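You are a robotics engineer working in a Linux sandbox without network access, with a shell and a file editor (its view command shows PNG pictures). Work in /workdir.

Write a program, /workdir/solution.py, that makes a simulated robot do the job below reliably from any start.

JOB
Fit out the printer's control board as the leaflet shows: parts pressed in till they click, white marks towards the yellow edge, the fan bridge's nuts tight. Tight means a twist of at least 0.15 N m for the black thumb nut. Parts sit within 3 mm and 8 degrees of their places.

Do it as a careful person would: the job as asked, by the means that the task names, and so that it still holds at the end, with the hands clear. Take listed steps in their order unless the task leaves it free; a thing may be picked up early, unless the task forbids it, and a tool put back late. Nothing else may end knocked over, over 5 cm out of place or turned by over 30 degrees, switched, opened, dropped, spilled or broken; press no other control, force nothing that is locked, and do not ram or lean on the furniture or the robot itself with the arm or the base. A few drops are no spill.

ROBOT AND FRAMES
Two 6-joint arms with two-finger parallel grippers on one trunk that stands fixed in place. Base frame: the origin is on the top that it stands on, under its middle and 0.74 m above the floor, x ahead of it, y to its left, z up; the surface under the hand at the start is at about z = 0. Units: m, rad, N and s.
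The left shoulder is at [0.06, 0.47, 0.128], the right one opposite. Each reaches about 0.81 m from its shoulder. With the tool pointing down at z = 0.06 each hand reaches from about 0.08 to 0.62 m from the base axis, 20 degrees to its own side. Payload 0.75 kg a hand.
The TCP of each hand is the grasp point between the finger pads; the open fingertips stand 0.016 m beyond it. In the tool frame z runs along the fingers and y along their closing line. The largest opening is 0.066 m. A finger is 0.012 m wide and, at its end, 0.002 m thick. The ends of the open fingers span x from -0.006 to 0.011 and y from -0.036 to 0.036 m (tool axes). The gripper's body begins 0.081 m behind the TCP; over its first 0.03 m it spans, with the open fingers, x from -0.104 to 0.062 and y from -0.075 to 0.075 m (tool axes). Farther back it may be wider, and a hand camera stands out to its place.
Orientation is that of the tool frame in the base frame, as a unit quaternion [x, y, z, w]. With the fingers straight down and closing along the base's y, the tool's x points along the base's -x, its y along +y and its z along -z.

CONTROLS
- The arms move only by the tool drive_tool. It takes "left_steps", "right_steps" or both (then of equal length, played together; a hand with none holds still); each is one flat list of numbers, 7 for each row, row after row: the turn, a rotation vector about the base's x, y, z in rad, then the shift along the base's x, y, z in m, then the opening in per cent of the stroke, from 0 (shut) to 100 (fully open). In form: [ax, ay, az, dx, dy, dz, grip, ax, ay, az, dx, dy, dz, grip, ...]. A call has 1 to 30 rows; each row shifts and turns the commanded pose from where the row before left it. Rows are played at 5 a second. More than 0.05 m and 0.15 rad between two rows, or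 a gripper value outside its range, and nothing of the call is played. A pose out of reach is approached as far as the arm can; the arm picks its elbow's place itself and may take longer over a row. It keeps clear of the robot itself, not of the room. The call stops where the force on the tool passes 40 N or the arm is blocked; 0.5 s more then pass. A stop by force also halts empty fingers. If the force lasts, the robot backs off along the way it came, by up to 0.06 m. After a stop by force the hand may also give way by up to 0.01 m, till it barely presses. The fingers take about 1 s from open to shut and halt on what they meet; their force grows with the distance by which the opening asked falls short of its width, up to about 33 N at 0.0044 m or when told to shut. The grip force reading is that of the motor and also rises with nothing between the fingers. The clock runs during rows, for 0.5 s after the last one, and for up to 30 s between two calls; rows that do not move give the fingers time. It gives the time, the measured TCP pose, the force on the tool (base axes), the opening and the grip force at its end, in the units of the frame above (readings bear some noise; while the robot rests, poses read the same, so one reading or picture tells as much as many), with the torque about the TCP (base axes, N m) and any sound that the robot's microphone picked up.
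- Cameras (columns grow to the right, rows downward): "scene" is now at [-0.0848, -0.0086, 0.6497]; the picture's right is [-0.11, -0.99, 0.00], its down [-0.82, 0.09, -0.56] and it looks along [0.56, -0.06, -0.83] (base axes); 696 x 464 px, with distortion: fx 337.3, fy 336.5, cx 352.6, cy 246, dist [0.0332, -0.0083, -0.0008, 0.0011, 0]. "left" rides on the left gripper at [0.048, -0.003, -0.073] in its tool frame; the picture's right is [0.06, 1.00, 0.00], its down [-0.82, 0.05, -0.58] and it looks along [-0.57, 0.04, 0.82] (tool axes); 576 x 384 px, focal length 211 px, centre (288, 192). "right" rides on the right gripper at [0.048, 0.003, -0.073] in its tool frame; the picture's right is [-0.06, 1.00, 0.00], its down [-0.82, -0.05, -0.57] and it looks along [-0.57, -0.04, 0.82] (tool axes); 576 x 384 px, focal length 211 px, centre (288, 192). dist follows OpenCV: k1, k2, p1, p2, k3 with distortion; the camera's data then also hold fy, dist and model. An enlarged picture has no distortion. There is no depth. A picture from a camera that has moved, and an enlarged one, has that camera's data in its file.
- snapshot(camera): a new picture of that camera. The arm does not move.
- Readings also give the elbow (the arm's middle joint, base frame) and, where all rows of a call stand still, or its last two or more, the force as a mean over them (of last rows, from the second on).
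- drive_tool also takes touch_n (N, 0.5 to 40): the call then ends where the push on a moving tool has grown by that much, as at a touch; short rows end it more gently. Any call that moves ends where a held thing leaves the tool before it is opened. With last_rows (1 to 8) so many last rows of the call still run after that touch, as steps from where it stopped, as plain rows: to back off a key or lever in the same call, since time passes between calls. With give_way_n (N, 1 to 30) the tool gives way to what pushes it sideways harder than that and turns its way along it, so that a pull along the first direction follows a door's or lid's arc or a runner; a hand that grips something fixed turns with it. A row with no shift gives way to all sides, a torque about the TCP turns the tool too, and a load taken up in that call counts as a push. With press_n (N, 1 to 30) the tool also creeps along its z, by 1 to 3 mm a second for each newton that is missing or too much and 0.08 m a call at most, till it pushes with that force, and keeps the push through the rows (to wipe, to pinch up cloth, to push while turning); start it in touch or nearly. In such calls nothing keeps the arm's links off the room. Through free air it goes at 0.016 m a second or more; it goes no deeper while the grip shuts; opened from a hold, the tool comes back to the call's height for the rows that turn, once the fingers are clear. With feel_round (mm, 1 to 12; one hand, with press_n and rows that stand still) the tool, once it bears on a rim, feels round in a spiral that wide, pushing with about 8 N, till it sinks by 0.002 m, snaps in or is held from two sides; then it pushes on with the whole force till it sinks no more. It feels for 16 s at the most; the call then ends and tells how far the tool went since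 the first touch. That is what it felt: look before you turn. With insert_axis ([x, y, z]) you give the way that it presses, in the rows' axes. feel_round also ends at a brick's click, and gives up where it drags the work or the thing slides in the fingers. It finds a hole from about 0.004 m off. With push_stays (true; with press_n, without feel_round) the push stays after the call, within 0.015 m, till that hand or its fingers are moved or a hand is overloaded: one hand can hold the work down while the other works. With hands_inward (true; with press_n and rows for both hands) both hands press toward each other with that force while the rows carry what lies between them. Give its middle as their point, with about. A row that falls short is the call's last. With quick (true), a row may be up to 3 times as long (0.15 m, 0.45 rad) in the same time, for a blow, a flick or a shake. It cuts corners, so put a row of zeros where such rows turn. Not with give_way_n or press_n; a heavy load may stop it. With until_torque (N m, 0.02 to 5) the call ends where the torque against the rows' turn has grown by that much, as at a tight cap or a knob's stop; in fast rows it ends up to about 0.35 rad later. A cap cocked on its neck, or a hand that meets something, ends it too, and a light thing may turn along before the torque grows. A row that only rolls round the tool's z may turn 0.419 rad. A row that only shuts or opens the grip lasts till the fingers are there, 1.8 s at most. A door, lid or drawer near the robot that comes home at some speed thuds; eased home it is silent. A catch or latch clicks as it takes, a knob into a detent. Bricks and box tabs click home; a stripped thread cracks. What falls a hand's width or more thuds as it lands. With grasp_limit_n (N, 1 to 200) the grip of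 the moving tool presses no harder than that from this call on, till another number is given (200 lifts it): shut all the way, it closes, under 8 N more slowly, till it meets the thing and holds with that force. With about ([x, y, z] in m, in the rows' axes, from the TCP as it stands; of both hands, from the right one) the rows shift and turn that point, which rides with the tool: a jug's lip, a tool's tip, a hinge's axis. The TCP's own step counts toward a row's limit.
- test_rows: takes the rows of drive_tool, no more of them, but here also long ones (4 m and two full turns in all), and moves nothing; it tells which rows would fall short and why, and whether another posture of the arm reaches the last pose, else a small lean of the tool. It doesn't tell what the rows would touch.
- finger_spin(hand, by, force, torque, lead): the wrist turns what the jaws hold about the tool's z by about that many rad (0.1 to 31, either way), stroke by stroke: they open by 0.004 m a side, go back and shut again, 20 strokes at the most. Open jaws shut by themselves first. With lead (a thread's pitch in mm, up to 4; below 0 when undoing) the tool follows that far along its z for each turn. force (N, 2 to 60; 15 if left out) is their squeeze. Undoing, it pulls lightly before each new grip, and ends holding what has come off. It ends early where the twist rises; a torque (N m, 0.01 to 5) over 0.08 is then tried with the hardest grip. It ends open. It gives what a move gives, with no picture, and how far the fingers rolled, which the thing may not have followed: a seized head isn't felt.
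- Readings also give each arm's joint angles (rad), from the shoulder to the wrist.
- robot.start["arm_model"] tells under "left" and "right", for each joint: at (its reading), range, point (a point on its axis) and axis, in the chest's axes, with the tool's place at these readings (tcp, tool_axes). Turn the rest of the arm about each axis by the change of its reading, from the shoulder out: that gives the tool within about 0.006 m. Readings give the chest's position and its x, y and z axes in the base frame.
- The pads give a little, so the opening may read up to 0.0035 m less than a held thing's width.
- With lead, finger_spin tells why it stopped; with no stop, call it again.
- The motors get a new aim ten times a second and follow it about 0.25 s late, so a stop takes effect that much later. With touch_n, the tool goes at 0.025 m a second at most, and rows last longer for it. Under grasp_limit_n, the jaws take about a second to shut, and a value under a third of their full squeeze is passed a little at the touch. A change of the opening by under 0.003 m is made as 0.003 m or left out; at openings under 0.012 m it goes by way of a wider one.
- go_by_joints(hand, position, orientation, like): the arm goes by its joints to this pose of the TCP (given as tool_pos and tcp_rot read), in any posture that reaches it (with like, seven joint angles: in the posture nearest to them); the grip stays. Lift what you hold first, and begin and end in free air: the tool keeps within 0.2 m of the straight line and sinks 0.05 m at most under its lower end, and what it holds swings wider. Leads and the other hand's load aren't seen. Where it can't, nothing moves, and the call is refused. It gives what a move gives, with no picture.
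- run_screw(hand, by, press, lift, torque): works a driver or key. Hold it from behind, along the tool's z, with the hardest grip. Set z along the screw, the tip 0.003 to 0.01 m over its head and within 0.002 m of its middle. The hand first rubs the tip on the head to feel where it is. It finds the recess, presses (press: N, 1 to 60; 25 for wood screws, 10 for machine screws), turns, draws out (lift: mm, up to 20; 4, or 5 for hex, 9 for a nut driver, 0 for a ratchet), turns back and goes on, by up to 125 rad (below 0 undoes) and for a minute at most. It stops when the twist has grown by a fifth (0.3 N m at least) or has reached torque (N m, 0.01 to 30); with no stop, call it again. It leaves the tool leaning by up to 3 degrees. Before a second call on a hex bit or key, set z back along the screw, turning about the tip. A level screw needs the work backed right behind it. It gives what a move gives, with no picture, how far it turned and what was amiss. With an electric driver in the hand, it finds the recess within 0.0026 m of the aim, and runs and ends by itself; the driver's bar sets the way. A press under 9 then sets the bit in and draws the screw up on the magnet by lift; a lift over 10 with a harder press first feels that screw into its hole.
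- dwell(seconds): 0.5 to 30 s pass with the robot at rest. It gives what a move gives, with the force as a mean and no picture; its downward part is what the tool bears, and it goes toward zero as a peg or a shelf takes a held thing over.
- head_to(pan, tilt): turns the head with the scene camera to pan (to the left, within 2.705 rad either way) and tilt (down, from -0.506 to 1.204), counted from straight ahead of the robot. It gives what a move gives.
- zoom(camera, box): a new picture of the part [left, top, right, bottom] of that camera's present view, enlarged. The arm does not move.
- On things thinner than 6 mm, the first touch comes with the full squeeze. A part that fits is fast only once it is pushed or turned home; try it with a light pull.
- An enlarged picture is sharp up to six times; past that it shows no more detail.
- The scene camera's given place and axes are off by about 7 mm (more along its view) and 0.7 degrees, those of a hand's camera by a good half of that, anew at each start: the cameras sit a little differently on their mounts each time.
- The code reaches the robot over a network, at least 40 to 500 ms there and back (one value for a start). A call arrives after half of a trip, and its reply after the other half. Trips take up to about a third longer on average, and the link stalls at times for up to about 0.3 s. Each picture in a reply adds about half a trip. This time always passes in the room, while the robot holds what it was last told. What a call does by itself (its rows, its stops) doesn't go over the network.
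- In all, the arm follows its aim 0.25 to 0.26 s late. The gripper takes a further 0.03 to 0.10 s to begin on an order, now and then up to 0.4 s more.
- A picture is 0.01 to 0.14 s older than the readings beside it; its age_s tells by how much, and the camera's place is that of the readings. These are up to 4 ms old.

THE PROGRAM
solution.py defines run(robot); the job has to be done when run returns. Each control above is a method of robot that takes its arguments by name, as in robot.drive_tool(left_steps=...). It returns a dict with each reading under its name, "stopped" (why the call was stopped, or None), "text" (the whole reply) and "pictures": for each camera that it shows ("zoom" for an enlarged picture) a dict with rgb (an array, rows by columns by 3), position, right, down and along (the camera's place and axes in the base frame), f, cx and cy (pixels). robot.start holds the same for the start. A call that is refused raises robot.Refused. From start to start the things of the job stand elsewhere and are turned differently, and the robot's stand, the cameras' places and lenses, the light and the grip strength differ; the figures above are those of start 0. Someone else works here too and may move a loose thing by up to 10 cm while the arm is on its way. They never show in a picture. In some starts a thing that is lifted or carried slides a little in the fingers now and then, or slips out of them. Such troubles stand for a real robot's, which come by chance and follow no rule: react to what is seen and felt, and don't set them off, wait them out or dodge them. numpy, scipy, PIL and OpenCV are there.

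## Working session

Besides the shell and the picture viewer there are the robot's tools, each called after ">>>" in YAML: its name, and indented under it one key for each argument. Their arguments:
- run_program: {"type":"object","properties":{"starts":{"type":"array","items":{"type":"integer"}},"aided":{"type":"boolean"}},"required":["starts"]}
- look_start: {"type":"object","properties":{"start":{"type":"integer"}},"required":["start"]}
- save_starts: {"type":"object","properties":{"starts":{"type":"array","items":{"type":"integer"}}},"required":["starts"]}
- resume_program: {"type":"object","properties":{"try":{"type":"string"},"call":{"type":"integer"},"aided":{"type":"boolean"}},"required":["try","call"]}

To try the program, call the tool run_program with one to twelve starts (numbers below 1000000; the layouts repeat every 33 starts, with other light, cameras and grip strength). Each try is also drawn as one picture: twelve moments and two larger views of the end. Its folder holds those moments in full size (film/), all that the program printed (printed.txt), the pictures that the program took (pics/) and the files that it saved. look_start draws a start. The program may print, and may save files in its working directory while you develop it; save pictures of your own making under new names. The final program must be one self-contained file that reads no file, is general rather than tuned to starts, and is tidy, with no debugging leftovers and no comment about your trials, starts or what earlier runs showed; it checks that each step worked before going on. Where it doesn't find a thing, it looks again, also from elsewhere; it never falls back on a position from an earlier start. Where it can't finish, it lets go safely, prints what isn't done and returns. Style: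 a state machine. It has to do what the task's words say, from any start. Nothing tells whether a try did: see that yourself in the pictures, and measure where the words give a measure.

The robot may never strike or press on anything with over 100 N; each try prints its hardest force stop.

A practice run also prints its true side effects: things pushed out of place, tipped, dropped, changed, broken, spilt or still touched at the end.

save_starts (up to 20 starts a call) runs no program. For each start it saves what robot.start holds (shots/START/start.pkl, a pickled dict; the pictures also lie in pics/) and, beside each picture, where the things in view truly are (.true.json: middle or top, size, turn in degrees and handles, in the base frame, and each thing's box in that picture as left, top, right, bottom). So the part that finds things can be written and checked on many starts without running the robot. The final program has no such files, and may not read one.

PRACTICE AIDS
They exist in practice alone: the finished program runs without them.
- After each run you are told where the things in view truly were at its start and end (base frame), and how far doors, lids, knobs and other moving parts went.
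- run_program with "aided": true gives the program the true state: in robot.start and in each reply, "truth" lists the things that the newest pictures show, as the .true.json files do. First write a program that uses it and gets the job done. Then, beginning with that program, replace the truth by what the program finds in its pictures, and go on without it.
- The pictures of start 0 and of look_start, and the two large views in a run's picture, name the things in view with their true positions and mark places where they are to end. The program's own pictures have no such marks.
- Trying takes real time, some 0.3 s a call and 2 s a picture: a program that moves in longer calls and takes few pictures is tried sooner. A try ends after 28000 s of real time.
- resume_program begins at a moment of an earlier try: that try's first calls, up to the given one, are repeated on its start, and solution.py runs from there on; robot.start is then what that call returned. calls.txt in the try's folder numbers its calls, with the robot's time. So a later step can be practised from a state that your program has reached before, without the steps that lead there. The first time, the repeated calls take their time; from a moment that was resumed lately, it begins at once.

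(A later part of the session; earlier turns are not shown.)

>>> run_program:
  starts: [78,80,77,76,50,53,56,57]
  aided: true

```text
start 78: the program ran to its end; ended at 498 s after 330 calls; force stops 0; side effects: none; picture: runs/038_start78/film.png
truly, at the start (base frame, m): fan bridge middle [0.435, 0.145, 0.016], turned -90.0 degrees; blue driver module middle [0.372, 0.151, 0.016], turned 148.0 degrees; blue driver module middle [0.451, 0.282, 0.011], turned 101.0 degrees; gold driver module middle [0.339, 0.086, 0.016], turned 73.0 degrees; gold driver module middle [0.5, 0.162, 0.008], turned -61.0 degrees; red driver module middle [0.393, 0.283, 0.01], turned 76.0 degrees; processor module middle [0.301, 0.239, 0.015], turned 0.0 degrees; wireless module middle [0.297, 0.155, 0.015], turned 66.0 degrees; plug-in relay middle [0.124, 0.283, 0.008], turned 25.0 degrees; plug-in relay middle [0.202, 0.028, 0.016], turned 42.0 degrees; red fuse middle [0.329, -0.422, 0.011], turned 160.0 degrees; blue fuse middle [0.243, -0.458, 0.011], turned 152.0 degrees; yellow fuse middle [0.323, -0.283, 0.011], turned 111.0 degrees; green terminal block middle [0.15, -0.342, 0.007], turned 69.0 degrees; green terminal block middle [0.335, -0.369, 0.015], turned 104.0 degrees; orange terminal block middle [0.352, -0.478, 0.012], turned -14.0 degrees
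truly, at the end (base frame, m): fan bridge middle [0.376, -0.076, 0.103], turned -84.0 degrees; blue driver module middle [0.372, 0.151, 0.016], turned 148.0 degrees; blue driver module middle [0.451, 0.283, 0.01], turned 99.0 degrees; gold driver module middle [0.339, 0.086, 0.016], turned 73.0 degrees; gold driver module middle [0.5, 0.162, 0.008], turned -61.0 degrees; red driver module middle [0.392, 0.282, 0.008], turned -110.0 degrees; processor module middle [0.301, 0.239, 0.015], turned 0.0 degrees; wireless module middle [0.297, 0.155, 0.015], turned 66.0 degrees; plug-in relay middle [0.124, 0.283, 0.008], turned 25.0 degrees; plug-in relay middle [0.202, 0.028, 0.016], turned 42.0 degrees; red fuse middle [0.328, -0.422, 0.011], turned 160.0 degrees; blue fuse middle [0.243, -0.458, 0.011], turned 152.0 degrees; yellow fuse middle [0.323, -0.283, 0.011], turned 113.0 degrees; green terminal block middle [0.15, -0.342, 0.007], turned 69.0 degrees; green terminal block middle [0.334, -0.369, 0.015], turned 104.0 degrees; orange terminal block middle [0.352, -0.478, 0.012], turned -11.0 degrees

start 80: the program ran to its end; ended at 692 s after 405 calls; force stops 0; side effects: none; picture: runs/038_start80/film.png
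truly, at the start (base frame, m): fan bridge middle [0.435, 0.445, 0.016], turned -90.0 degrees; blue driver module middle [0.496, 0.475, 0.011], turned 0.0 degrees; blue driver module middle [0.297, 0.566, 0.016], turned -52.0 degrees; gold driver module middle [0.358, 0.413, 0.016], turned 158.0 degrees; gold driver module middle [0.392, 0.441, 0.016], turned 2.0 degrees; red driver module middle [0.319, 0.359, 0.016], turned -123.0 degrees; processor module middle [0.524, 0.521, 0.007], turned 87.0 degrees; wireless module middle [0.364, 0.483, 0.015], turned -63.0 degrees; plug-in relay middle [0.141, 0.594, 0.008], turned -20.0 degrees; plug-in relay middle [0.231, 0.415, 0.016], turned -102.0 degrees; red fuse middle [0.325, 0.055, 0.011], turned -78.0 degrees; blue fuse middle [0.235, -0.228, 0.003], turned 40.0 degrees; yellow fuse middle [0.186, -0.176, 0.003], turned -126.0 degrees; green terminal block middle [0.057, -0.106, 0.007], turned 90.0 degrees; green terminal block middle [0.274, -0.063, 0.015], turned -87.0 degrees; orange terminal block middle [0.223, 0.028, 0.015], turned -80.0 degrees
truly, at the end (base frame, m): fan bridge middle [0.373, 0.205, 0.103], turned -86.0 degrees; blue driver module middle [0.497, 0.475, 0.011], turned 0.0 degrees; blue driver module middle [0.298, 0.566, 0.016], turned -54.0 degrees; gold driver module middle [0.358, 0.413, 0.016], turned 158.0 degrees; gold driver module middle [0.392, 0.441, 0.016], turned 2.0 degrees; red driver module middle [0.319, 0.359, 0.016], turned -123.0 degrees; processor module middle [0.524, 0.521, 0.007], turned 87.0 degrees; wireless module middle [0.364, 0.483, 0.015], turned -63.0 degrees; plug-in relay middle [0.141, 0.594, 0.008], turned -20.0 degrees; plug-in relay middle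 [0.23, 0.415, 0.016], turned -102.0 degrees; red fuse middle [0.324, 0.055, 0.011], turned -79.0 degrees; blue fuse middle [0.235, -0.228, 0.003], turned 40.0 degrees; yellow fuse middle [0.186, -0.176, 0.003], turned -126.0 degrees; green terminal block middle [0.057, -0.106, 0.007], turned 90.0 degrees; green terminal block middle [0.274, -0.062, 0.015], turned -87.0 degrees; orange terminal block middle [0.223, 0.028, 0.015], turned -80.0 degrees

start 77: the program ran to its end; ended at 524 s after 352 calls; force stops 0; side effects: none; picture: runs/038_start77/film.png
truly, at the start (base frame, m): fan bridge middle [0.385, 0.245, 0.016], turned -90.0 degrees; blue driver module middle [0.369, 0.378, 0.012], turned 90.0 degrees; blue driver module middle [0.317, 0.276, 0.016], turned 134.0 degrees; gold driver module middle [0.31, 0.24, 0.02], turned -90.0 degrees; gold driver module middle [0.248, 0.221, 0.016], turned -86.0 degrees; red driver module middle [0.284, 0.161, 0.016], turned 160.0 degrees; processor module middle [0.307, 0.344, 0.015], turned -149.0 degrees; wireless module middle [0.445, 0.226, 0.007], turned 92.0 degrees; plug-in relay middle [0.058, 0.313, 0.008], turned 121.0 degrees; plug-in relay middle [0.236, 0.266, 0.016], turned -72.0 degrees; red fuse middle [0.162, -0.271, 0.011], turned -170.0 degrees; blue fuse middle [0.112, -0.317, 0.003], turned 158.0 degrees; yellow fuse middle [0.09, -0.146, 0.003], turned 133.0 degrees; green terminal block middle [0.242, -0.189, 0.015], turned -87.0 degrees; green terminal block middle [0.224, -0.443, 0.007], turned -71.0 degrees; orange terminal block middle [0.272, -0.233, 0.015], turned 8.0 degrees
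truly, at the end (base frame, m): fan bridge middle [0.329, 0.003, 0.103], turned 91.0 degrees; blue driver module middle [0.369, 0.378, 0.012], turned 90.0 degrees; blue driver module middle [0.317, 0.276, 0.016], turned 134.0 degrees; gold driver module middle [0.31, 0.24, 0.02], turned -90.0 degrees; gold driver module middle [0.248, 0.222, 0.016], turned -86.0 degrees; red driver module middle [0.284, 0.161, 0.016], turned 160.0 degrees; processor module middle [0.307, 0.344, 0.015], turned -149.0 degrees; wireless module middle [0.445, 0.226, 0.007], turned 92.0 degrees; plug-in relay middle [0.058, 0.313, 0.008], turned 121.0 degrees; plug-in relay middle [0.236, 0.267, 0.016], turned -72.0 degrees; red fuse middle [0.162, -0.27, 0.011], turned -170.0 degrees; blue fuse middle [0.112, -0.317, 0.003], turned 158.0 degrees; yellow fuse middle [0.09, -0.146, 0.003], turned 133.0 degrees; green terminal block middle [0.242, -0.188, 0.015], turned -87.0 degrees; green terminal block middle [0.224, -0.443, 0.007], turned -71.0 degrees; orange terminal block middle [0.272, -0.232, 0.015], turned 8.0 degrees
put_down: the thumb nut had to be set down

start 76: the program crashed; ended at 904 s after 551 calls; force stops 1, the hardest at 40 N; side effects: cb nut1 is still touched; picture: runs/038_start76/film.png
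truly, at the start (base frame, m): fan bridge middle [0.435, 0.045, 0.016], turned -90.0 degrees; blue driver module middle [0.383, 0.14, 0.016], turned 62.0 degrees; blue driver module middle [0.296, -0.022, 0.016], turned -145.0 degrees; gold driver module middle [0.38, 0.039, 0.016], turned 157.0 degrees; gold driver module middle [0.483, 0.096, 0.016], turned -128.0 degrees; red driver module middle [0.306, 0.157, 0.016], turned -140.0 degrees; processor module middle [0.3, 0.105, 0.015], turned -90.0 degrees; wireless module middle [0.352, -0.019, 0.015], turned 159.0 degrees; plug-in relay middle [0.174, 0.209, 0.008], turned -23.0 degrees; plug-in relay middle [0.208, -0.005, 0.016], turned -63.0 degrees; red fuse middle [0.199, -0.35, 0.011], turned -161.0 degrees; blue fuse middle [0.258, -0.553, 0.011], turned -142.0 degrees; yellow fuse middle [0.37, -0.623, 0.003], turned -84.0 degrees; green terminal block middle [0.229, -0.465, 0.015], turned -62.0 degrees; green terminal block middle [0.356, -0.543, 0.015], turned 6.0 degrees; orange terminal block middle [0.335, -0.504, 0.015], turned -112.0 degrees
truly, at the end (base frame, m): fan bridge middle [0.377, -0.201, 0.104], turned 91.0 degrees; blue driver module middle [0.382, 0.14, 0.016], turned 62.0 degrees; blue driver module middle [0.295, -0.022, 0.016], turned -145.0 degrees; gold driver module middle [0.38, 0.039, 0.016], turned 157.0 degrees; gold driver module middle [0.483, 0.096, 0.016], turned -129.0 degrees; red driver module middle [0.306, 0.157, 0.016], turned -140.0 degrees; processor module middle [0.3, 0.105, 0.015], turned -90.0 degrees; wireless module middle [0.352, -0.019, 0.015], turned 159.0 degrees; plug-in relay middle [0.174, 0.209, 0.008], turned -23.0 degrees; plug-in relay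 middle [0.208, -0.005, 0.016], turned -63.0 degrees; red fuse middle [0.199, -0.35, 0.011], turned -161.0 degrees; blue fuse middle [0.258, -0.553, 0.011], turned -144.0 degrees; yellow fuse middle [0.37, -0.623, 0.003], turned -84.0 degrees; green terminal block middle [0.229, -0.465, 0.015], turned -62.0 degrees; green terminal block middle [0.356, -0.543, 0.015], turned 6.0 degrees; orange terminal block middle [0.334, -0.504, 0.015], turned -112.0 degrees
start_nut: stopped in row 2 (right hand): the force on the tool passed its limit at 40 N (the readings are from after the stop); the commanded pose is now the measured one
deadline

start 50: the program crashed; ended at 901 s after 549 calls; force stops 0; side effects: none; picture: runs/038_start50/film.png
truly, at the start (base frame, m): fan bridge middle [0.435, 0.345, 0.016], turned -90.0 degrees; blue driver module middle [0.341, 0.491, 0.009], turned 83.0 degrees; blue driver module middle [0.506, 0.369, 0.012], turned 2.0 degrees; gold driver module middle [0.354, 0.293, 0.016], turned 31.0 degrees; gold driver module middle [0.335, 0.384, 0.016], turned 178.0 degrees; red driver module middle [0.334, 0.24, 0.016], turned 111.0 degrees; processor module middle [0.3, 0.405, 0.015], turned -90.0 degrees; wireless module middle [0.313, 0.318, 0.015], turned -70.0 degrees; plug-in relay middle [0.226, 0.503, 0.008], turned 120.0 degrees; plug-in relay middle [0.226, 0.263, 0.016], turned 172.0 degrees; red fuse middle [0.314, -0.026, 0.011], turned 63.0 degrees; blue fuse middle [0.154, -0.071, 0.003], turned -147.0 degrees; yellow fuse middle [0.116, -0.256, 0.003], turned -127.0 degrees; green terminal block middle [0.063, -0.154, 0.007], turned 1.0 degrees; green terminal block middle [0.215, -0.239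, 0.015], turned 13.0 degrees; orange terminal block middle [0.309, -0.345, 0.007], turned 33.0 degrees
truly, at the end (base frame, m): fan bridge middle [0.376, 0.097, 0.104], turned -93.0 degrees; blue driver module middle [0.341, 0.491, 0.009], turned 83.0 degrees; blue driver module middle [0.506, 0.369, 0.012], turned 2.0 degrees; gold driver module middle [0.354, 0.293, 0.016], turned 31.0 degrees; gold driver module middle [0.335, 0.384, 0.016], turned 178.0 degrees; red driver module middle [0.334, 0.24, 0.016], turned 111.0 degrees; processor module middle [0.3, 0.405, 0.015], turned -90.0 degrees; wireless module middle [0.313, 0.318, 0.015], turned -70.0 degrees; plug-in relay middle [0.226, 0.503, 0.008], turned 120.0 degrees; plug-in relay middle [0.226, 0.263, 0.016], turned 172.0 degrees; red fuse middle [0.314, -0.026, 0.011], turned 64.0 degrees; blue fuse middle [0.154, -0.071, 0.003], turned -147.0 degrees; yellow fuse middle [0.116, -0.256, 0.003], turned -127.0 degrees; green terminal block middle [0.063, -0.154, 0.007], turned 1.0 degrees; green terminal block middle [0.215, -0.238, 0.015], turned 13.0 degrees; orange terminal block middle [0.309, -0.345, 0.007], turned 33.0 degrees
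put_down: the thumb nut had to be set down
deadline

start 53: the program ran to its end; ended at 550 s after 339 calls; force stops 0; side effects: none; picture: runs/038_start53/film.png
truly, at the start (base frame, m): fan bridge middle [0.435, 0.145, 0.016], turned -90.0 degrees; blue driver module middle [0.33, 0.283, 0.011], turned 74.0 degrees; blue driver module middle [0.36, 0.185, 0.02], turned -90.0 degrees; gold driver module middle [0.366, 0.031, 0.016], turned -97.0 degrees; gold driver module middle [0.33, 0.101, 0.016], turned 127.0 degrees; red driver module middle [0.493, 0.149, 0.012], turned -12.0 degrees; processor module middle [0.3, 0.205, 0.015], turned -90.0 degrees; wireless module middle [0.389, 0.131, 0.015], turned -92.0 degrees; plug-in relay middle [0.099, 0.304, 0.008], turned 47.0 degrees; plug-in relay middle [0.2, 0.176, 0.016], turned 135.0 degrees; red fuse middle [0.21, -0.284, 0.011], turned -86.0 degrees; blue fuse middle [0.366, -0.236, 0.011], turned 129.0 degrees; yellow fuse middle [0.262, -0.232, 0.011], turned -120.0 degrees; green terminal block middle [0.297, -0.468, 0.015], turned 87.0 degrees; green terminal block middle [0.194, -0.483, 0.007], turned 2.0 degrees; orange terminal block middle [0.19, -0.4, 0.013], turned -56.0 degrees
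truly, at the end (base frame, m): fan bridge middle [0.378, -0.099, 0.103], turned -89.0 degrees; blue driver module middle [0.33, 0.283, 0.011], turned 74.0 degrees; blue driver module middle [0.36, 0.185, 0.02], turned -90.0 degrees; gold driver module middle [0.366, 0.031, 0.016], turned -97.0 degrees; gold driver module middle [0.33, 0.101, 0.016], turned 127.0 degrees; red driver module middle [0.493, 0.149, 0.012], turned -10.0 degrees; processor module middle [0.3, 0.205, 0.015], turned -90.0 degrees; wireless module middle [0.389, 0.131, 0.015], turned -92.0 degrees; plug-in relay middle [0.099, 0.304, 0.008], turned 47.0 degrees; plug-in relay middle [0.2, 0.176, 0.016], turned 135.0 degrees; red fuse middle [0.21, -0.284, 0.011], turned -87.0 degrees; blue fuse middle [0.366, -0.236, 0.011], turned 130.0 degrees; yellow fuse middle [0.262, -0.232, 0.011], turned -121.0 degrees; green terminal block middle [0.297, -0.468, 0.015], turned 87.0 degrees; green terminal block middle [0.194, -0.483, 0.007], turned 2.0 degrees; orange terminal block middle [0.188, -0.4, 0.012], turned -56.0 degrees

start 56: the program ran to its end; ended at 487 s after 348 calls; force stops 0; side effects: none; picture: runs/038_start56/film.png
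truly, at the start (base frame, m): fan bridge middle [0.435, 0.145, 0.016], turned -90.0 degrees; blue driver module middle [0.297, 0.182, 0.016], turned -11.0 degrees; blue driver module middle [0.309, 0.286, 0.008], turned 143.0 degrees; gold driver module middle [0.341, 0.165, 0.016], turned -15.0 degrees; gold driver module middle [0.497, 0.138, 0.008], turned 170.0 degrees; red driver module middle [0.347, 0.061, 0.016], turned -175.0 degrees; processor module middle [0.361, 0.28, 0.012], turned 121.0 degrees; wireless module middle [0.524, 0.225, 0.007], turned 8.0 degrees; plug-in relay middle [0.189, 0.238, 0.015], turned -96.0 degrees; plug-in relay middle [0.107, 0.027, 0.008], turned -157.0 degrees; red fuse middle [0.365, -0.45, 0.011], turned -12.0 degrees; blue fuse middle [0.274, -0.327, 0.011], turned 133.0 degrees; yellow fuse middle [0.337, -0.302, 0.011], turned 55.0 degrees; green terminal block middle [0.06, -0.234, 0.007], turned 11.0 degrees; green terminal block middle [0.139, -0.287, 0.007], turned -180.0 degrees; orange terminal block middle [0.316, -0.226, 0.015], turned -96.0 degrees
truly, at the end (base frame, m): fan bridge middle [0.374, -0.098, 0.103], turned -88.0 degrees; blue driver module middle [0.296, 0.182, 0.016], turned -11.0 degrees; blue driver module middle [0.309, 0.286, 0.008], turned 143.0 degrees; gold driver module middle [0.34, 0.165, 0.016], turned -15.0 degrees; gold driver module middle [0.497, 0.138, 0.008], turned 170.0 degrees; red driver module middle [0.347, 0.061, 0.016], turned -175.0 degrees; processor module middle [0.361, 0.281, 0.012], turned 120.0 degrees; wireless module middle [0.524, 0.225, 0.007], turned 8.0 degrees; plug-in relay middle [0.188, 0.238, 0.014], turned -93.0 degrees; plug-in relay middle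 [0.107, 0.027, 0.008], turned -157.0 degrees; red fuse middle [0.365, -0.45, 0.011], turned -12.0 degrees; blue fuse middle [0.274, -0.327, 0.011], turned 134.0 degrees; yellow fuse middle [0.337, -0.302, 0.011], turned 56.0 degrees; green terminal block middle [0.06, -0.234, 0.007], turned 11.0 degrees; green terminal block middle [0.139, -0.287, 0.007], turned -180.0 degrees; orange terminal block middle [0.316, -0.227, 0.015], turned -96.0 degrees

start 57: the program ran to its end; ended at 567 s after 382 calls; force stops 0; side effects: none; picture: runs/038_start57/film.png
truly, at the start (base frame, m): fan bridge middle [0.435, 0.145, 0.016], turned -90.0 degrees; blue driver module middle [0.297, 0.062, 0.016], turned -159.0 degrees; blue driver module middle [0.388, 0.23, 0.016], turned 38.0 degrees; gold driver module middle [0.358, 0.291, 0.011], turned 124.0 degrees; gold driver module middle [0.346, 0.104, 0.016], turned -156.0 degrees; red driver module middle [0.328, 0.279, 0.011], turned 90.0 degrees; processor module middle [0.353, 0.16, 0.015], turned 175.0 degrees; wireless module middle [0.3, 0.125, 0.015], turned -90.0 degrees; plug-in relay middle [0.087, 0.286, 0.008], turned -156.0 degrees; plug-in relay middle [0.12, 0.035, 0.008], turned 103.0 degrees; red fuse middle [0.344, -0.271, 0.011], turned -123.0 degrees; blue fuse middle [0.063, -0.281, 0.003], turned -2.0 degrees; yellow fuse middle [0.343, -0.303, 0.011], turned -136.0 degrees; green terminal block middle [0.278, -0.343, 0.015], turned -76.0 degrees; green terminal block middle [0.275, -0.293, 0.015], turned -157.0 degrees; orange terminal block middle [0.214, -0.385, 0.015], turned -117.0 degrees
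truly, at the end (base frame, m): fan bridge middle [0.378, -0.098, 0.103], turned -89.0 degrees; blue driver module middle [0.297, 0.062, 0.016], turned -159.0 degrees; blue driver module middle [0.388, 0.23, 0.016], turned 38.0 degrees; gold driver module middle [0.358, 0.291, 0.011], turned 124.0 degrees; gold driver module middle [0.346, 0.104, 0.016], turned -156.0 degrees; red driver module middle [0.328, 0.28, 0.011], turned 90.0 degrees; processor module middle [0.353, 0.16, 0.015], turned 175.0 degrees; wireless module middle [0.3, 0.125, 0.015], turned -90.0 degrees; plug-in relay middle [0.087, 0.286, 0.008], turned -156.0 degrees; plug-in relay middle [0.12, 0.035, 0.008], turned 103.0 degrees; red fuse middle [0.344, -0.271, 0.011], turned -123.0 degrees; blue fuse middle [0.063, -0.281, 0.003], turned -2.0 degrees; yellow fuse middle [0.343, -0.303, 0.011], turned -137.0 degrees; green terminal block middle [0.278, -0.343, 0.015], turned -75.0 degrees; green terminal block middle [0.275, -0.292, 0.015], turned -157.0 degrees; orange terminal block middle [0.214, -0.385, 0.015], turned -117.0 degrees
```

```bash
cd /workdir; for s in 78 80 77 76 50 53 56 57; do echo == $s; grep -E "TROUBLE|STATE (begin_part|start_nut|tighten|check_nut|finish|hand_over)" runs/038_start$s/log.txt | cut -c1-150; done; cat dev/lg.sh
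```

```text
== 78
[  88 #52] STATE begin_part fan bridge cpu 5
[ 123 #78] STATE begin_part thumb nut cpu 6
[ 158 #97] STATE start_nut thumb nut cpu 9
[ 288 #185] STATE tighten thumb nut cpu 11
[ 297 #193] STATE check_nut thumb nut cpu 11
[ 299 #195] STATE begin_part thumb nut cpu 12
[ 323 #212] STATE start_nut thumb nut cpu 13
[ 480 #317] STATE tighten thumb nut cpu 17
[ 491 #327] STATE check_nut thumb nut cpu 17
[ 492 #329] STATE begin_part  cpu 17
[ 492 #329] STATE finish  cpu 17
== 80
[  95 #52] STATE begin_part fan bridge cpu 6
[ 173 #114] STATE begin_part thumb nut cpu 8
[ 210 #134] STATE hand_over thumb nut cpu 10
[ 235 #146] STATE hand_over thumb nut cpu 11
[ 267 #162] STATE start_nut thumb nut cpu 12
[ 419 #250] STATE tighten thumb nut cpu 14
[ 430 #260] STATE check_nut thumb nut cpu 14
[ 432 #262] STATE begin_part thumb nut cpu 15
[ 469 #281] STATE hand_over thumb nut cpu 16
[ 498 #295] STATE hand_over thumb nut cpu 17
[ 536 #311] STATE start_nut thumb nut cpu 17
[ 680 #396] STATE tighten thumb nut cpu 20
[ 687 #402] STATE check_nut thumb nut cpu 20
[ 689 #404] STATE begin_part  cpu 20
[ 689 #404] STATE finish  cpu 20
== 77
[  85 #51] STATE begin_part fan bridge cpu 5
[ 129 #85] STATE begin_part thumb nut cpu 6
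[ 162 #107] STATE start_nut thumb nut cpu 8
[ 296 #199] STATE tighten thumb nut cpu 13
[ 305 #208] STATE check_nut thumb nut cpu 13
[ 307 #211] STATE begin_part thumb nut cpu 13
[ 359 #238] TROUBLE the thumb nut had to be set down
[ 391 #258] STATE start_nut thumb nut cpu 18
[ 510 #340] STATE tighten thumb nut cpu 21
[ 518 #349] STATE check_nut thumb nut cpu 21
[ 520 #351] STATE begin_part  cpu 21
[ 520 #351] STATE finish  cpu 21
== 76
[ 105 #58] STATE begin_part fan bridge cpu 6
[ 158 #94] STATE begin_part thumb nut cpu 7
[ 281 #167] STATE start_nut thumb nut cpu 19
[ 292 #173] TROUBLE stopped in row 2 (right hand): the force on the tool passed its limit at 40 N (the readings are from after the stop); the commande
[ 302 #179] STATE start_nut thumb nut cpu 20
[ 439 #272] STATE tighten thumb nut cpu 23
[ 446 #278] STATE check_nut thumb nut cpu 23
[ 448 #280] STATE begin_part thumb nut cpu 23
[ 843 #513] STATE start_nut thumb nut cpu 63
== 50
[ 102 #60] STATE begin_part fan bridge cpu 6
[ 140 #90] STATE begin_part thumb nut cpu 7
[ 178 #112] TROUBLE the thumb nut had to be set down
[ 218 #136] STATE start_nut thumb nut cpu 11
[ 360 #238] STATE tighten thumb nut cpu 14
[ 371 #250] STATE check_nut thumb nut cpu 14
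[ 373 #252] STATE begin_part thumb nut cpu 14
== 53
[  94 #52] STATE begin_part fan bridge cpu 5
[ 132 #78] STATE begin_part thumb nut cpu 6
[ 180 #103] STATE start_nut thumb nut cpu 10
[ 326 #193] STATE tighten thumb nut cpu 12
[ 336 #202] STATE check_nut thumb nut cpu 12
[ 338 #204] STATE begin_part thumb nut cpu 12
[ 370 #222] STATE start_nut thumb nut cpu 15
[ 533 #328] STATE tighten thumb nut cpu 17
[ 542 #336] STATE check_nut thumb nut cpu 17
[ 544 #338] STATE begin_part  cpu 17
[ 544 #338] STATE finish  cpu 17
== 56
[  83 #52] STATE begin_part fan bridge cpu 5
[ 125 #86] STATE begin_part thumb nut cpu 6
[ 159 #106] STATE start_nut thumb nut cpu 8
[ 283 #192] STATE tighten thumb nut cpu 11
[ 293 #203] STATE check_nut thumb nut cpu 11
[ 295 #205] STATE begin_part thumb nut cpu 12
[ 321 #221] STATE start_nut thumb nut cpu 13
[ 446 #313] STATE tighten thumb nut cpu 16
[ 472 #337] STATE tighten thumb nut cpu 17
[ 480 #345] STATE check_nut thumb nut cpu 17
[ 482 #347] STATE begin_part  cpu 17
[ 482 #347] STATE finish  cpu 17
== 57
[  85 #53] STATE begin_part fan bridge cpu 5
[ 136 #97] STATE begin_part thumb nut cpu 6
[ 163 #114] STATE hand_over thumb nut cpu 8
[ 187 #127] STATE hand_over thumb nut cpu 9
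[ 222 #144] STATE start_nut thumb nut cpu 10
[ 355 #232] STATE tighten thumb nut cpu 13
[ 363 #239] STATE check_nut thumb nut cpu 13
[ 364 #241] STATE begin_part thumb nut cpu 13
[ 406 #266] STATE start_nut thumb nut cpu 16
[ 549 #368] STATE tighten thumb nut cpu 19
[ 560 #379] STATE check_nut thumb nut cpu 19
[ 562 #381] STATE begin_part  cpu 19
[ 562 #381] STATE finish  cpu 19
#!/bin/bash
# lg.sh RUN from to [pattern]
awk -v a=$2 -v b=$3 '{s=$0; sub(/^\[ */,"",s); t=s+0; if(t>=a&&t<=b) print}' /workdir/runs/$1/log.txt | grep -v -E "saved|survey|None stops so far" | grep -E "${4:-.}" | sed -E 's/ +/ /g; s/\[ /[/g; s/ \]/]/g; s/Spot\(colour=//; s/at=array//' | cut -c1-${W:-170}
```

```bash
cd /workdir && W=130 dev/lg.sh 038_start50 373 901 "examine|look around|locate" | head -120; grep survey runs/038_start50/log.txt | cut -c1-1500; grep -E "first grasp|locate thumb" runs/038_start50/log.txt | head
```

```text
[378 #261] examine 'black', ([352.35, 395.65, 10.]), area=122.0)
[383 #264] locate relay e 0.09 c 0.98 seen 122 score -17 [340.1 410.64 23.78] tilt 90
[383 #264] locate thumb nut e 0.02 c 1.00 seen 103 score -102 [345.36 421.31 11.55] tilt 84
[388 #267] locate relay e 0.34 c 0.63 seen 99 score 52 [341.29 387.02 17.04] tilt 143
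[388 #267] locate thumb nut e 0.34 c 0.55 seen 110 score 15 [344.46 388.89 24.08] tilt 125
[388 #267] examine 'black', ([349.84, 288.38, 10.]), area=103.0)
[390 #270] locate relay e 0.42 c 0.68 seen 172 score 100 [357.45 296.6 10.24] tilt 11
[390 #270] locate thumb nut e 0.07 c 0.60 seen 99 score -39 [361.65 302.35 10.79] tilt 60
[394 #273] locate relay e 0.21 c 0.80 seen 138 score 98 [351.23 303.2 22.72] tilt 153
[394 #273] locate thumb nut e 0.16 c 0.80 seen 102 score 38 [350.16 304.1 17.83] tilt 68
[400 #276] locate relay e 0.41 c 0.57 seen 140 score -31 [360.02 298.51 16.25] tilt 35
[400 #276] locate thumb nut e 0.33 c 0.31 seen 112 score -99 [356.82 297.28 6.7] tilt 130
[406 #279] locate relay e 0.44 c 0.73 seen 90 score 136 [348.97 290.15 16.68] tilt 153
[406 #279] locate thumb nut e 0.29 c 0.71 seen 93 score 65 [348.12 288.95 19.95] tilt 62
[409 #282] locate relay e 0.40 c 0.59 seen 118 score -37 [358.14 290.76 18.66] tilt 30
[409 #282] locate thumb nut e 0.26 c 0.37 seen 181 score -141 [359.62 292.63 19.85] tilt 97
[413 #284] look around [459.55 185.9 11.47]
[413 #284] examine 'black', ([209.25, 268.08, 10.]), area=1306.0)
[419 #287] locate relay e 0.81 c 1.00 seen 176 score 923 [228.33 264.19 16.1] tilt 90
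[419 #287] locate thumb nut e 0.20 c 0.99 seen 126 score 162 [220.61 266.41 25.] tilt 137
[419 #287] examine 'black', ([176.9 , -119.68, 10.]), area=320.0)
[429 #291] locate relay e 0.55 c 0.61 seen 133 score -13 [194.06 -148.73 5.64] tilt 2
[429 #291] locate thumb nut e 0.21 c 0.99 seen 104 score -41 [202.75 -149.41 1.] tilt 82
[434 #294] locate relay e 0.24 c 0.93 seen 177 score 186 [207.86 -92.19 20.75] tilt 25
[434 #294] locate thumb nut e 0.15 c 1.00 seen 88 score 4 [211.11 -97.53 12.77] tilt 104
[434 #294] examine 'black', ([350.27, -72.13, 10.]), area=252.0)
[439 #297] locate relay e 0.47 c 0.56 seen 118 score -24 [317.08 -62.18 24.98] tilt 34
[439 #297] locate thumb nut e 0.30 c 0.60 seen 102 score 9 [310.64 -56.7 15.65] tilt 125
[443 #300] locate relay e 0.28 c 0.69 seen 133 score -28 [309.44 -57.62 6.34] tilt 30
[443 #300] locate thumb nut e 0.09 c 0.72 seen 66 score -28 [307.52 -55.87 7.5] tilt 140
[443 #300] examine 'black', ([336.52, 388.23, 10.]), area=242.0)
[451 #304] locate relay e 0.27 c 0.91 seen 160 score 162 [320.81 404.1 26.73] tilt 107
[451 #304] locate thumb nut e 0.15 c 1.00 seen 102 score 28 [324.94 409.53 25.98] tilt 112
[456 #307] locate relay e 0.26 c 0.60 seen 133 score 5 [339.02 385.22 6.53] tilt 152
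[456 #307] locate thumb nut e 0.33 c 0.65 seen 99 score 12 [342.93 391.49 19.97] tilt 107
[461 #309] look around [453.35 6.01 11.43]
[461 #309] examine 'black', ([406.22, 173.84, 10.]), area=704.0)
[472 #313] locate relay e 0.41 c 1.00 seen 34 score 111 [398.89 191.08 35.79] tilt 90
[472 #313] locate thumb nut e 0.35 c 0.96 seen 41 score 26 [404.16 189.02 40.96] tilt 59
[477 #316] locate relay e 0.25 c 1.00 seen 104 score 46 [402.17 167.43 24.54] tilt 44
[477 #316] locate thumb nut e 0.24 c 1.00 seen 24 score 9 [398.06 169.99 23.09] tilt 50
[477 #316] examine 'black', ([405.43, 11.18, 10.]), area=224.0)
[487 #320] locate relay e 0.23 c 1.00 seen 54 score 84 [396.76 4.93 36.33] tilt 157
[487 #320] locate thumb nut e 0.00 c 0.00 seen 0 score 0 [387.39 17.77 23.83] tilt 93
[496 #324] locate relay e 0.17 c 1.00 seen 23 score 22 [393.1 12.85 33.91] tilt 76
[496 #324] locate thumb nut e 0.00 c 0.00 seen 0 score 0 [387.1 21.24 18.38] tilt 73
[496 #324] examine 'black', ([310.46, -116.39, 10.]), area=152.0)
[500 #327] locate relay e 0.34 c 0.76 seen 156 score 41 [300. -113.55 5.01] tilt 3
[500 #327] locate thumb nut e 0.28 c 0.64 seen 92 score 34 [303.27 -113.66 14.15] tilt 54
[505 #330] locate relay e 0.51 c 0.44 seen 100 score 37 [308.3 -108.58 14.45] tilt 150
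[505 #330] locate thumb nut e 0.34 c 0.49 seen 103 score -5 [312.8 -109.3 20.45] tilt 116
[505 #330] examine 'black', ([316.66, 321.1 , 10.]), area=151.0)
[514 #334] locate relay e 0.28 c 0.39 seen 103 score -42 [317.22 317.39 -0.01] tilt 145
[514 #334] locate thumb nut e 0.30 c 0.57 seen 91 score 33 [314.31 324.99 6.43] tilt 58
[518 #337] locate relay e 0.38 c 0.59 seen 119 score -7 [317.71 322.77 19.51] tilt 25
[518 #337] locate thumb nut e 0.26 c 0.52 seen 110 score -8 [317.79 322.72 16.27] tilt 126
[520 #339] look around [337.38 270.16 11.37]
[520 #339] examine 'black', ([407.41, 201.61, 10.]), area=1409.0)
[524 #342] locate relay e 0.18 c 0.99 seen 126 score 289 [392.76 213.74 49.28] tilt 122
[524 #342] locate thumb nut e 0.00 c 0.00 seen 0 score 0 [391.53 191.56 16.8] tilt 82
[528 #345] locate relay e 0.18 c 1.00 seen 147 score 130 [412.17 192.18 30.19] tilt 73
[528 #345] locate thumb nut e 0.16 c 1.00 seen 47 score 43 [401.97 190.99 25.84] tilt 47
[528 #345] examine 'black', ([358.55, 15.69, 71.]), area=386.0)
[534 #348] locate relay e 0.29 c 0.94 seen 48 score 130 [359.89 30.17 80.39] tilt 106
[534 #348] locate thumb nut e 0.23 c 0.91 seen 46 score 65 [363.1 36.27 61.07] tilt 64
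[540 #351] locate relay e 0.00 c 0.00 seen 0 score 0 [362.06 -14.07 71.68] tilt 161
[540 #351] locate thumb nut e 0.00 c 0.00 seen 0 score 0 [362.62 -10.07 69.56] tilt 116
[540 #351] examine 'black', ([366.01, 181.83, 71.]), area=292.0)
[542 #354] locate relay e 0.42 c 0.93 seen 118 score 240 [400.89 175.67 71.8] tilt 91
[542 #354] locate thumb nut e 0.27 c 0.98 seen 123 score 164 [410.31 178.01 91.82] tilt 77
[547 #357] locate relay e 0.76 c 0.17 seen 23 score 24 [389.25 141.43 96.32] tilt 112
[547 #357] locate thumb nut e 0.00 c 0.00 seen 0 score 0 [401.01 140.63 72.39] tilt 75
[554 #360] locate relay e 0.26 c 0.93 seen 141 score 467 [386.46 215.98 103.42] tilt 44
[554 #360] locate thumb nut e 0.32 c 0.91 seen 109 score 145 [390.35 210.48 92.38] tilt 63
[560 #363] locate relay e 0.70 c 0.81 seen 34 score 113 [392.66 135.5 92.83] tilt 64
[560 #363] locate thumb nut e 0.33 c 0.88 seen 90 score 145 [392.96 98.43 151.87] tilt 91
[560 #363] examine 'black', ([-57.5, -281. , 10.]), area=102.0)
[576 #369] locate relay e 0.25 c 0.98 seen 173 score -37 [-73.12 -251.96 13.83] tilt 13
[576 #369] locate thumb nut e 0.18 c 1.00 seen 102 score -61 [-70.13 -250.9 11.25] tilt 115
[580 #372] locate relay e 0.24 c 0.94 seen 113 score 93 [-95.76 -284.66 12.12] tilt 137
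[580 #372] locate thumb nut e 0.10 c 1.00 seen 118 score 48 [-97.48 -293.62 14.9] tilt 155
[589 #375] look around [325.67 -69.64 11.31]
[589 #375] examine 'black', ([281.25, -13.67, 10.]), area=174.0)
[593 #378] locate relay e 0.23 c 1.00 seen 42 score 146 [267.29 7.23 36.6] tilt 119
[593 #378] locate thumb nut e 0.18 c 1.00 seen 52 score 52 [264.76 9.88 31.98] tilt 102
[598 #381] locate relay e 0.60 c 1.00 seen 41 score 78 [303.06 2.56 28.99] tilt 118
[598 #381] locate thumb nut e 0.00 c 0.00 seen 0 score 0 [298.76 4.27 17.42] tilt 124
[598 #381] examine 'black', ([361.03, 51.51, 71.]), area=218.0)
[609 #385] locate relay e 0.00 c 0.00 seen 0 score 0 [376.51 44.36 69.5] tilt 49
[609 #385] locate thumb nut e 0.00 c 0.00 seen 0 score 0 [377.5 43.95 69.92] tilt 150
[613 #388] locate relay e 0.32 c 0.92 seen 112 score 193 [360.01 54.38 76.57] tilt 139
[613 #388] locate thumb nut e 0.35 c 0.93 seen 86 score 120 [355.26 48.19 83.21] tilt 128
[613 #388] examine 'black', ([363.15, 114.8 , 71.]), area=194.0)
[617 #391] locate relay e 0.00 c 0.00 seen 0 score 0 [379.34 120.72 83.1] tilt 72
[617 #391] locate thumb nut e 0.00 c 0.00 seen 0 score 0 [378.47 123. 69.97] tilt 111
[620 #394] locate relay e 0.00 c 0.00 seen 0 score 0 [368.51 111.39 69.98] tilt 25
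[620 #394] locate thumb nut e 0.00 c 0.00 seen 0 score 0 [364.03 110.23 72.24] tilt 166
[620 #394] examine 'black', ([358.54, 82.57, 71.]), area=124.0)
[624 #397] locate relay e 0.40 c 0.97 seen 67 score 138 [360.88 93.71 82.06] tilt 118
[624 #397] locate thumb nut e 0.28 c 0.98 seen 56 score 59 [358.78 91.01 85.23] tilt 117
[629 #400] locate relay e 0.00 c 0.00 seen 0 score 0 [371.02 110.53 71.54] tilt 78
[629 #400] locate thumb nut e 0.00 c 0.00 seen 0 score 0 [372.8 112.13 70.61] tilt 98
[633 #403] locate relay e 0.00 c 0.00 seen 0 score 0 [374.95 85.55 70.62] tilt 38
[633 #403] locate thumb nut e 0.00 c 0.00 seen 0 score 0 [376.97 83.1 70.34] tilt 135
[638 #406] locate relay e 0.00 c 0.00 seen 0 score 0 [362.94 106.23 68.7] tilt 36
[638 #406] locate thumb nut e 0.00 c 0.00 seen 0 score 0 [362.98 100.86 72.48] tilt 173
[640 #408] look around [331.47 100.25 74.34]
[640 #408] examine 'black', ([412.75, 78.41, 10.]), area=762.0)
[644 #411] locate relay e 0.25 c 1.00 seen 52 score 66 [400.86 85.16 21.17] tilt 129
[644 #411] locate thumb nut e 0.11 c 1.00 seen 54 score -2 [402.6 83.64 15.26] tilt 137
[647 #414] locate relay e 0.31 c 1.00 seen 116 score 56 [405.12 83.16 17.79] tilt 17
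[647 #414] locate thumb nut e 0.17 c 1.00 seen 47 score 22 [400.25 82.61 30.95] tilt 51
[647 #414] examine 'black', ([307.72, -212.35, 10.]), area=94.0)
[657 #418] locate relay e 0.00 c 0.00 seen 0 score 0 [305.7 -212.02 -2.25] tilt 144
[657 #418] locate thumb nut e 0.00 c 0.00 seen 0 score 0 [306.21 -211.84 0.3] tilt 71
[660 #420] look around [130. -120. 10.]
[660 #420] examine 'black', ([248.35, -101.99, 10.]), area=149.0)
[663 #423] locate relay e 0.38 c 0.36 seen 73 score -55 [246.7 -93.38 7.66] tilt 151
[663 #423] locate thumb nut e 0.22 c 0.58 seen 64 score 5 [245.79 -96.13 7.44] tilt 115
[668 #426] locate relay e 0.47 c 0.00 seen 62 score -15 [253.36 -90.76 -4.54] tilt 19
[  79 #50]  survey gold(209,-294):56 gold(118,-252):234 green(221,-243):450 green(63,-155):411 green(280,109):148 orange(206,-283):633 teal(262,-208):347 black(308,413):96 green(325,-0):272 green(331,38):27 black(231,271):799 black(347,292):93 black(230,509):642 orange(214,497):172 black(389,-222):428 orange(311,-345):683 black(417,-47):449 black(461,332):233 gold(362,297):345 green(376,37):51 green(355,110):35 green(356,142):63 green(311,172):30 black(435,307):428 black(427,337):209 black(428,374):449 black(459,365):96 black(352,394):138 black(462,398):156 blue(506,371):418 blue(306,410):632 blue(346,493):385 gold(336,391):434 green(285,200):208 orange(329,498):27 purple(318,323):366 red(340,249):363
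[ 378 #261]  survey gold(218,-289):47 gold(118,-252):235 green(221,-243):449 green(63,-155):408 orange(206,-283):639 teal(262,-208):340 green(325,38):122 orange(330,498):26 black(231,271):842 black(229,509):682 orange(214,497):158 orange(311,-345):683 black(417,-48):459 black(359,16):386 black(361,52):218 black(359,83):124 black(363,115):194 black(366,182):292 black(350,288):103 green(342,2):873 green(351,46):98 green(309,171):54 black(352,396):122 blue(506,371):425 blue(306,411):630 blue(346,493):383 gold(369,300):154 gold(336,392):443 green(283,201):225 purple(318,324):367 red(340,249):369
[ 102 #60]  first grasp left z [ 0. -0. -1.] y [-1.  0.  0.] tip [  0.  -13.8   8. ] w 40.0 c 0.06 lean 1 slant 0
[ 147 #94]   locate thumb nut e 0.58 c 1.00 seen 198 score 632 [ 387.57 -223.88   19.43] tilt 1
[ 152 #97]   locate thumb nut e 0.63 c 0.98 seen 198 score 632 [ 388.44 -223.28   18.64] tilt 1
[ 152 #97]  first grasp right z [-0.  0. -1.] y [0.59 0.81 0.  ] tip [-0.   0.   4.1] w 23.8 c 0.07 lean 1 slant 0
[ 185 #119]   locate thumb nut e 0.64 c 0.95 seen 189 score 604 [159.13 -14.56   9.24] tilt 1
[ 190 #122]   locate thumb nut e 0.61 c 0.95 seen 195 score 545 [158.78 -13.92   9.02] tilt 2
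[ 190 #122]  first grasp left z [-0.21 -0.15 -0.97] y [ 0.59 -0.81  0.  ] tip [-0.53 -0.39  5.05] w 23.8 c 0.19 lean 15 slant 0
[ 383 #264]   locate thumb nut e 0.02 c 1.00 seen 103 score -102 [345.36 421.31  11.55] tilt 84
[ 388 #267]   locate thumb nut e 0.34 c 0.55 seen 110 score 15 [344.46 388.89  24.08] tilt 125
[ 390 #270]   locate thumb nut e 0.07 c 0.60 seen 99 score -39 [361.65 302.35  10.79] tilt 60
```

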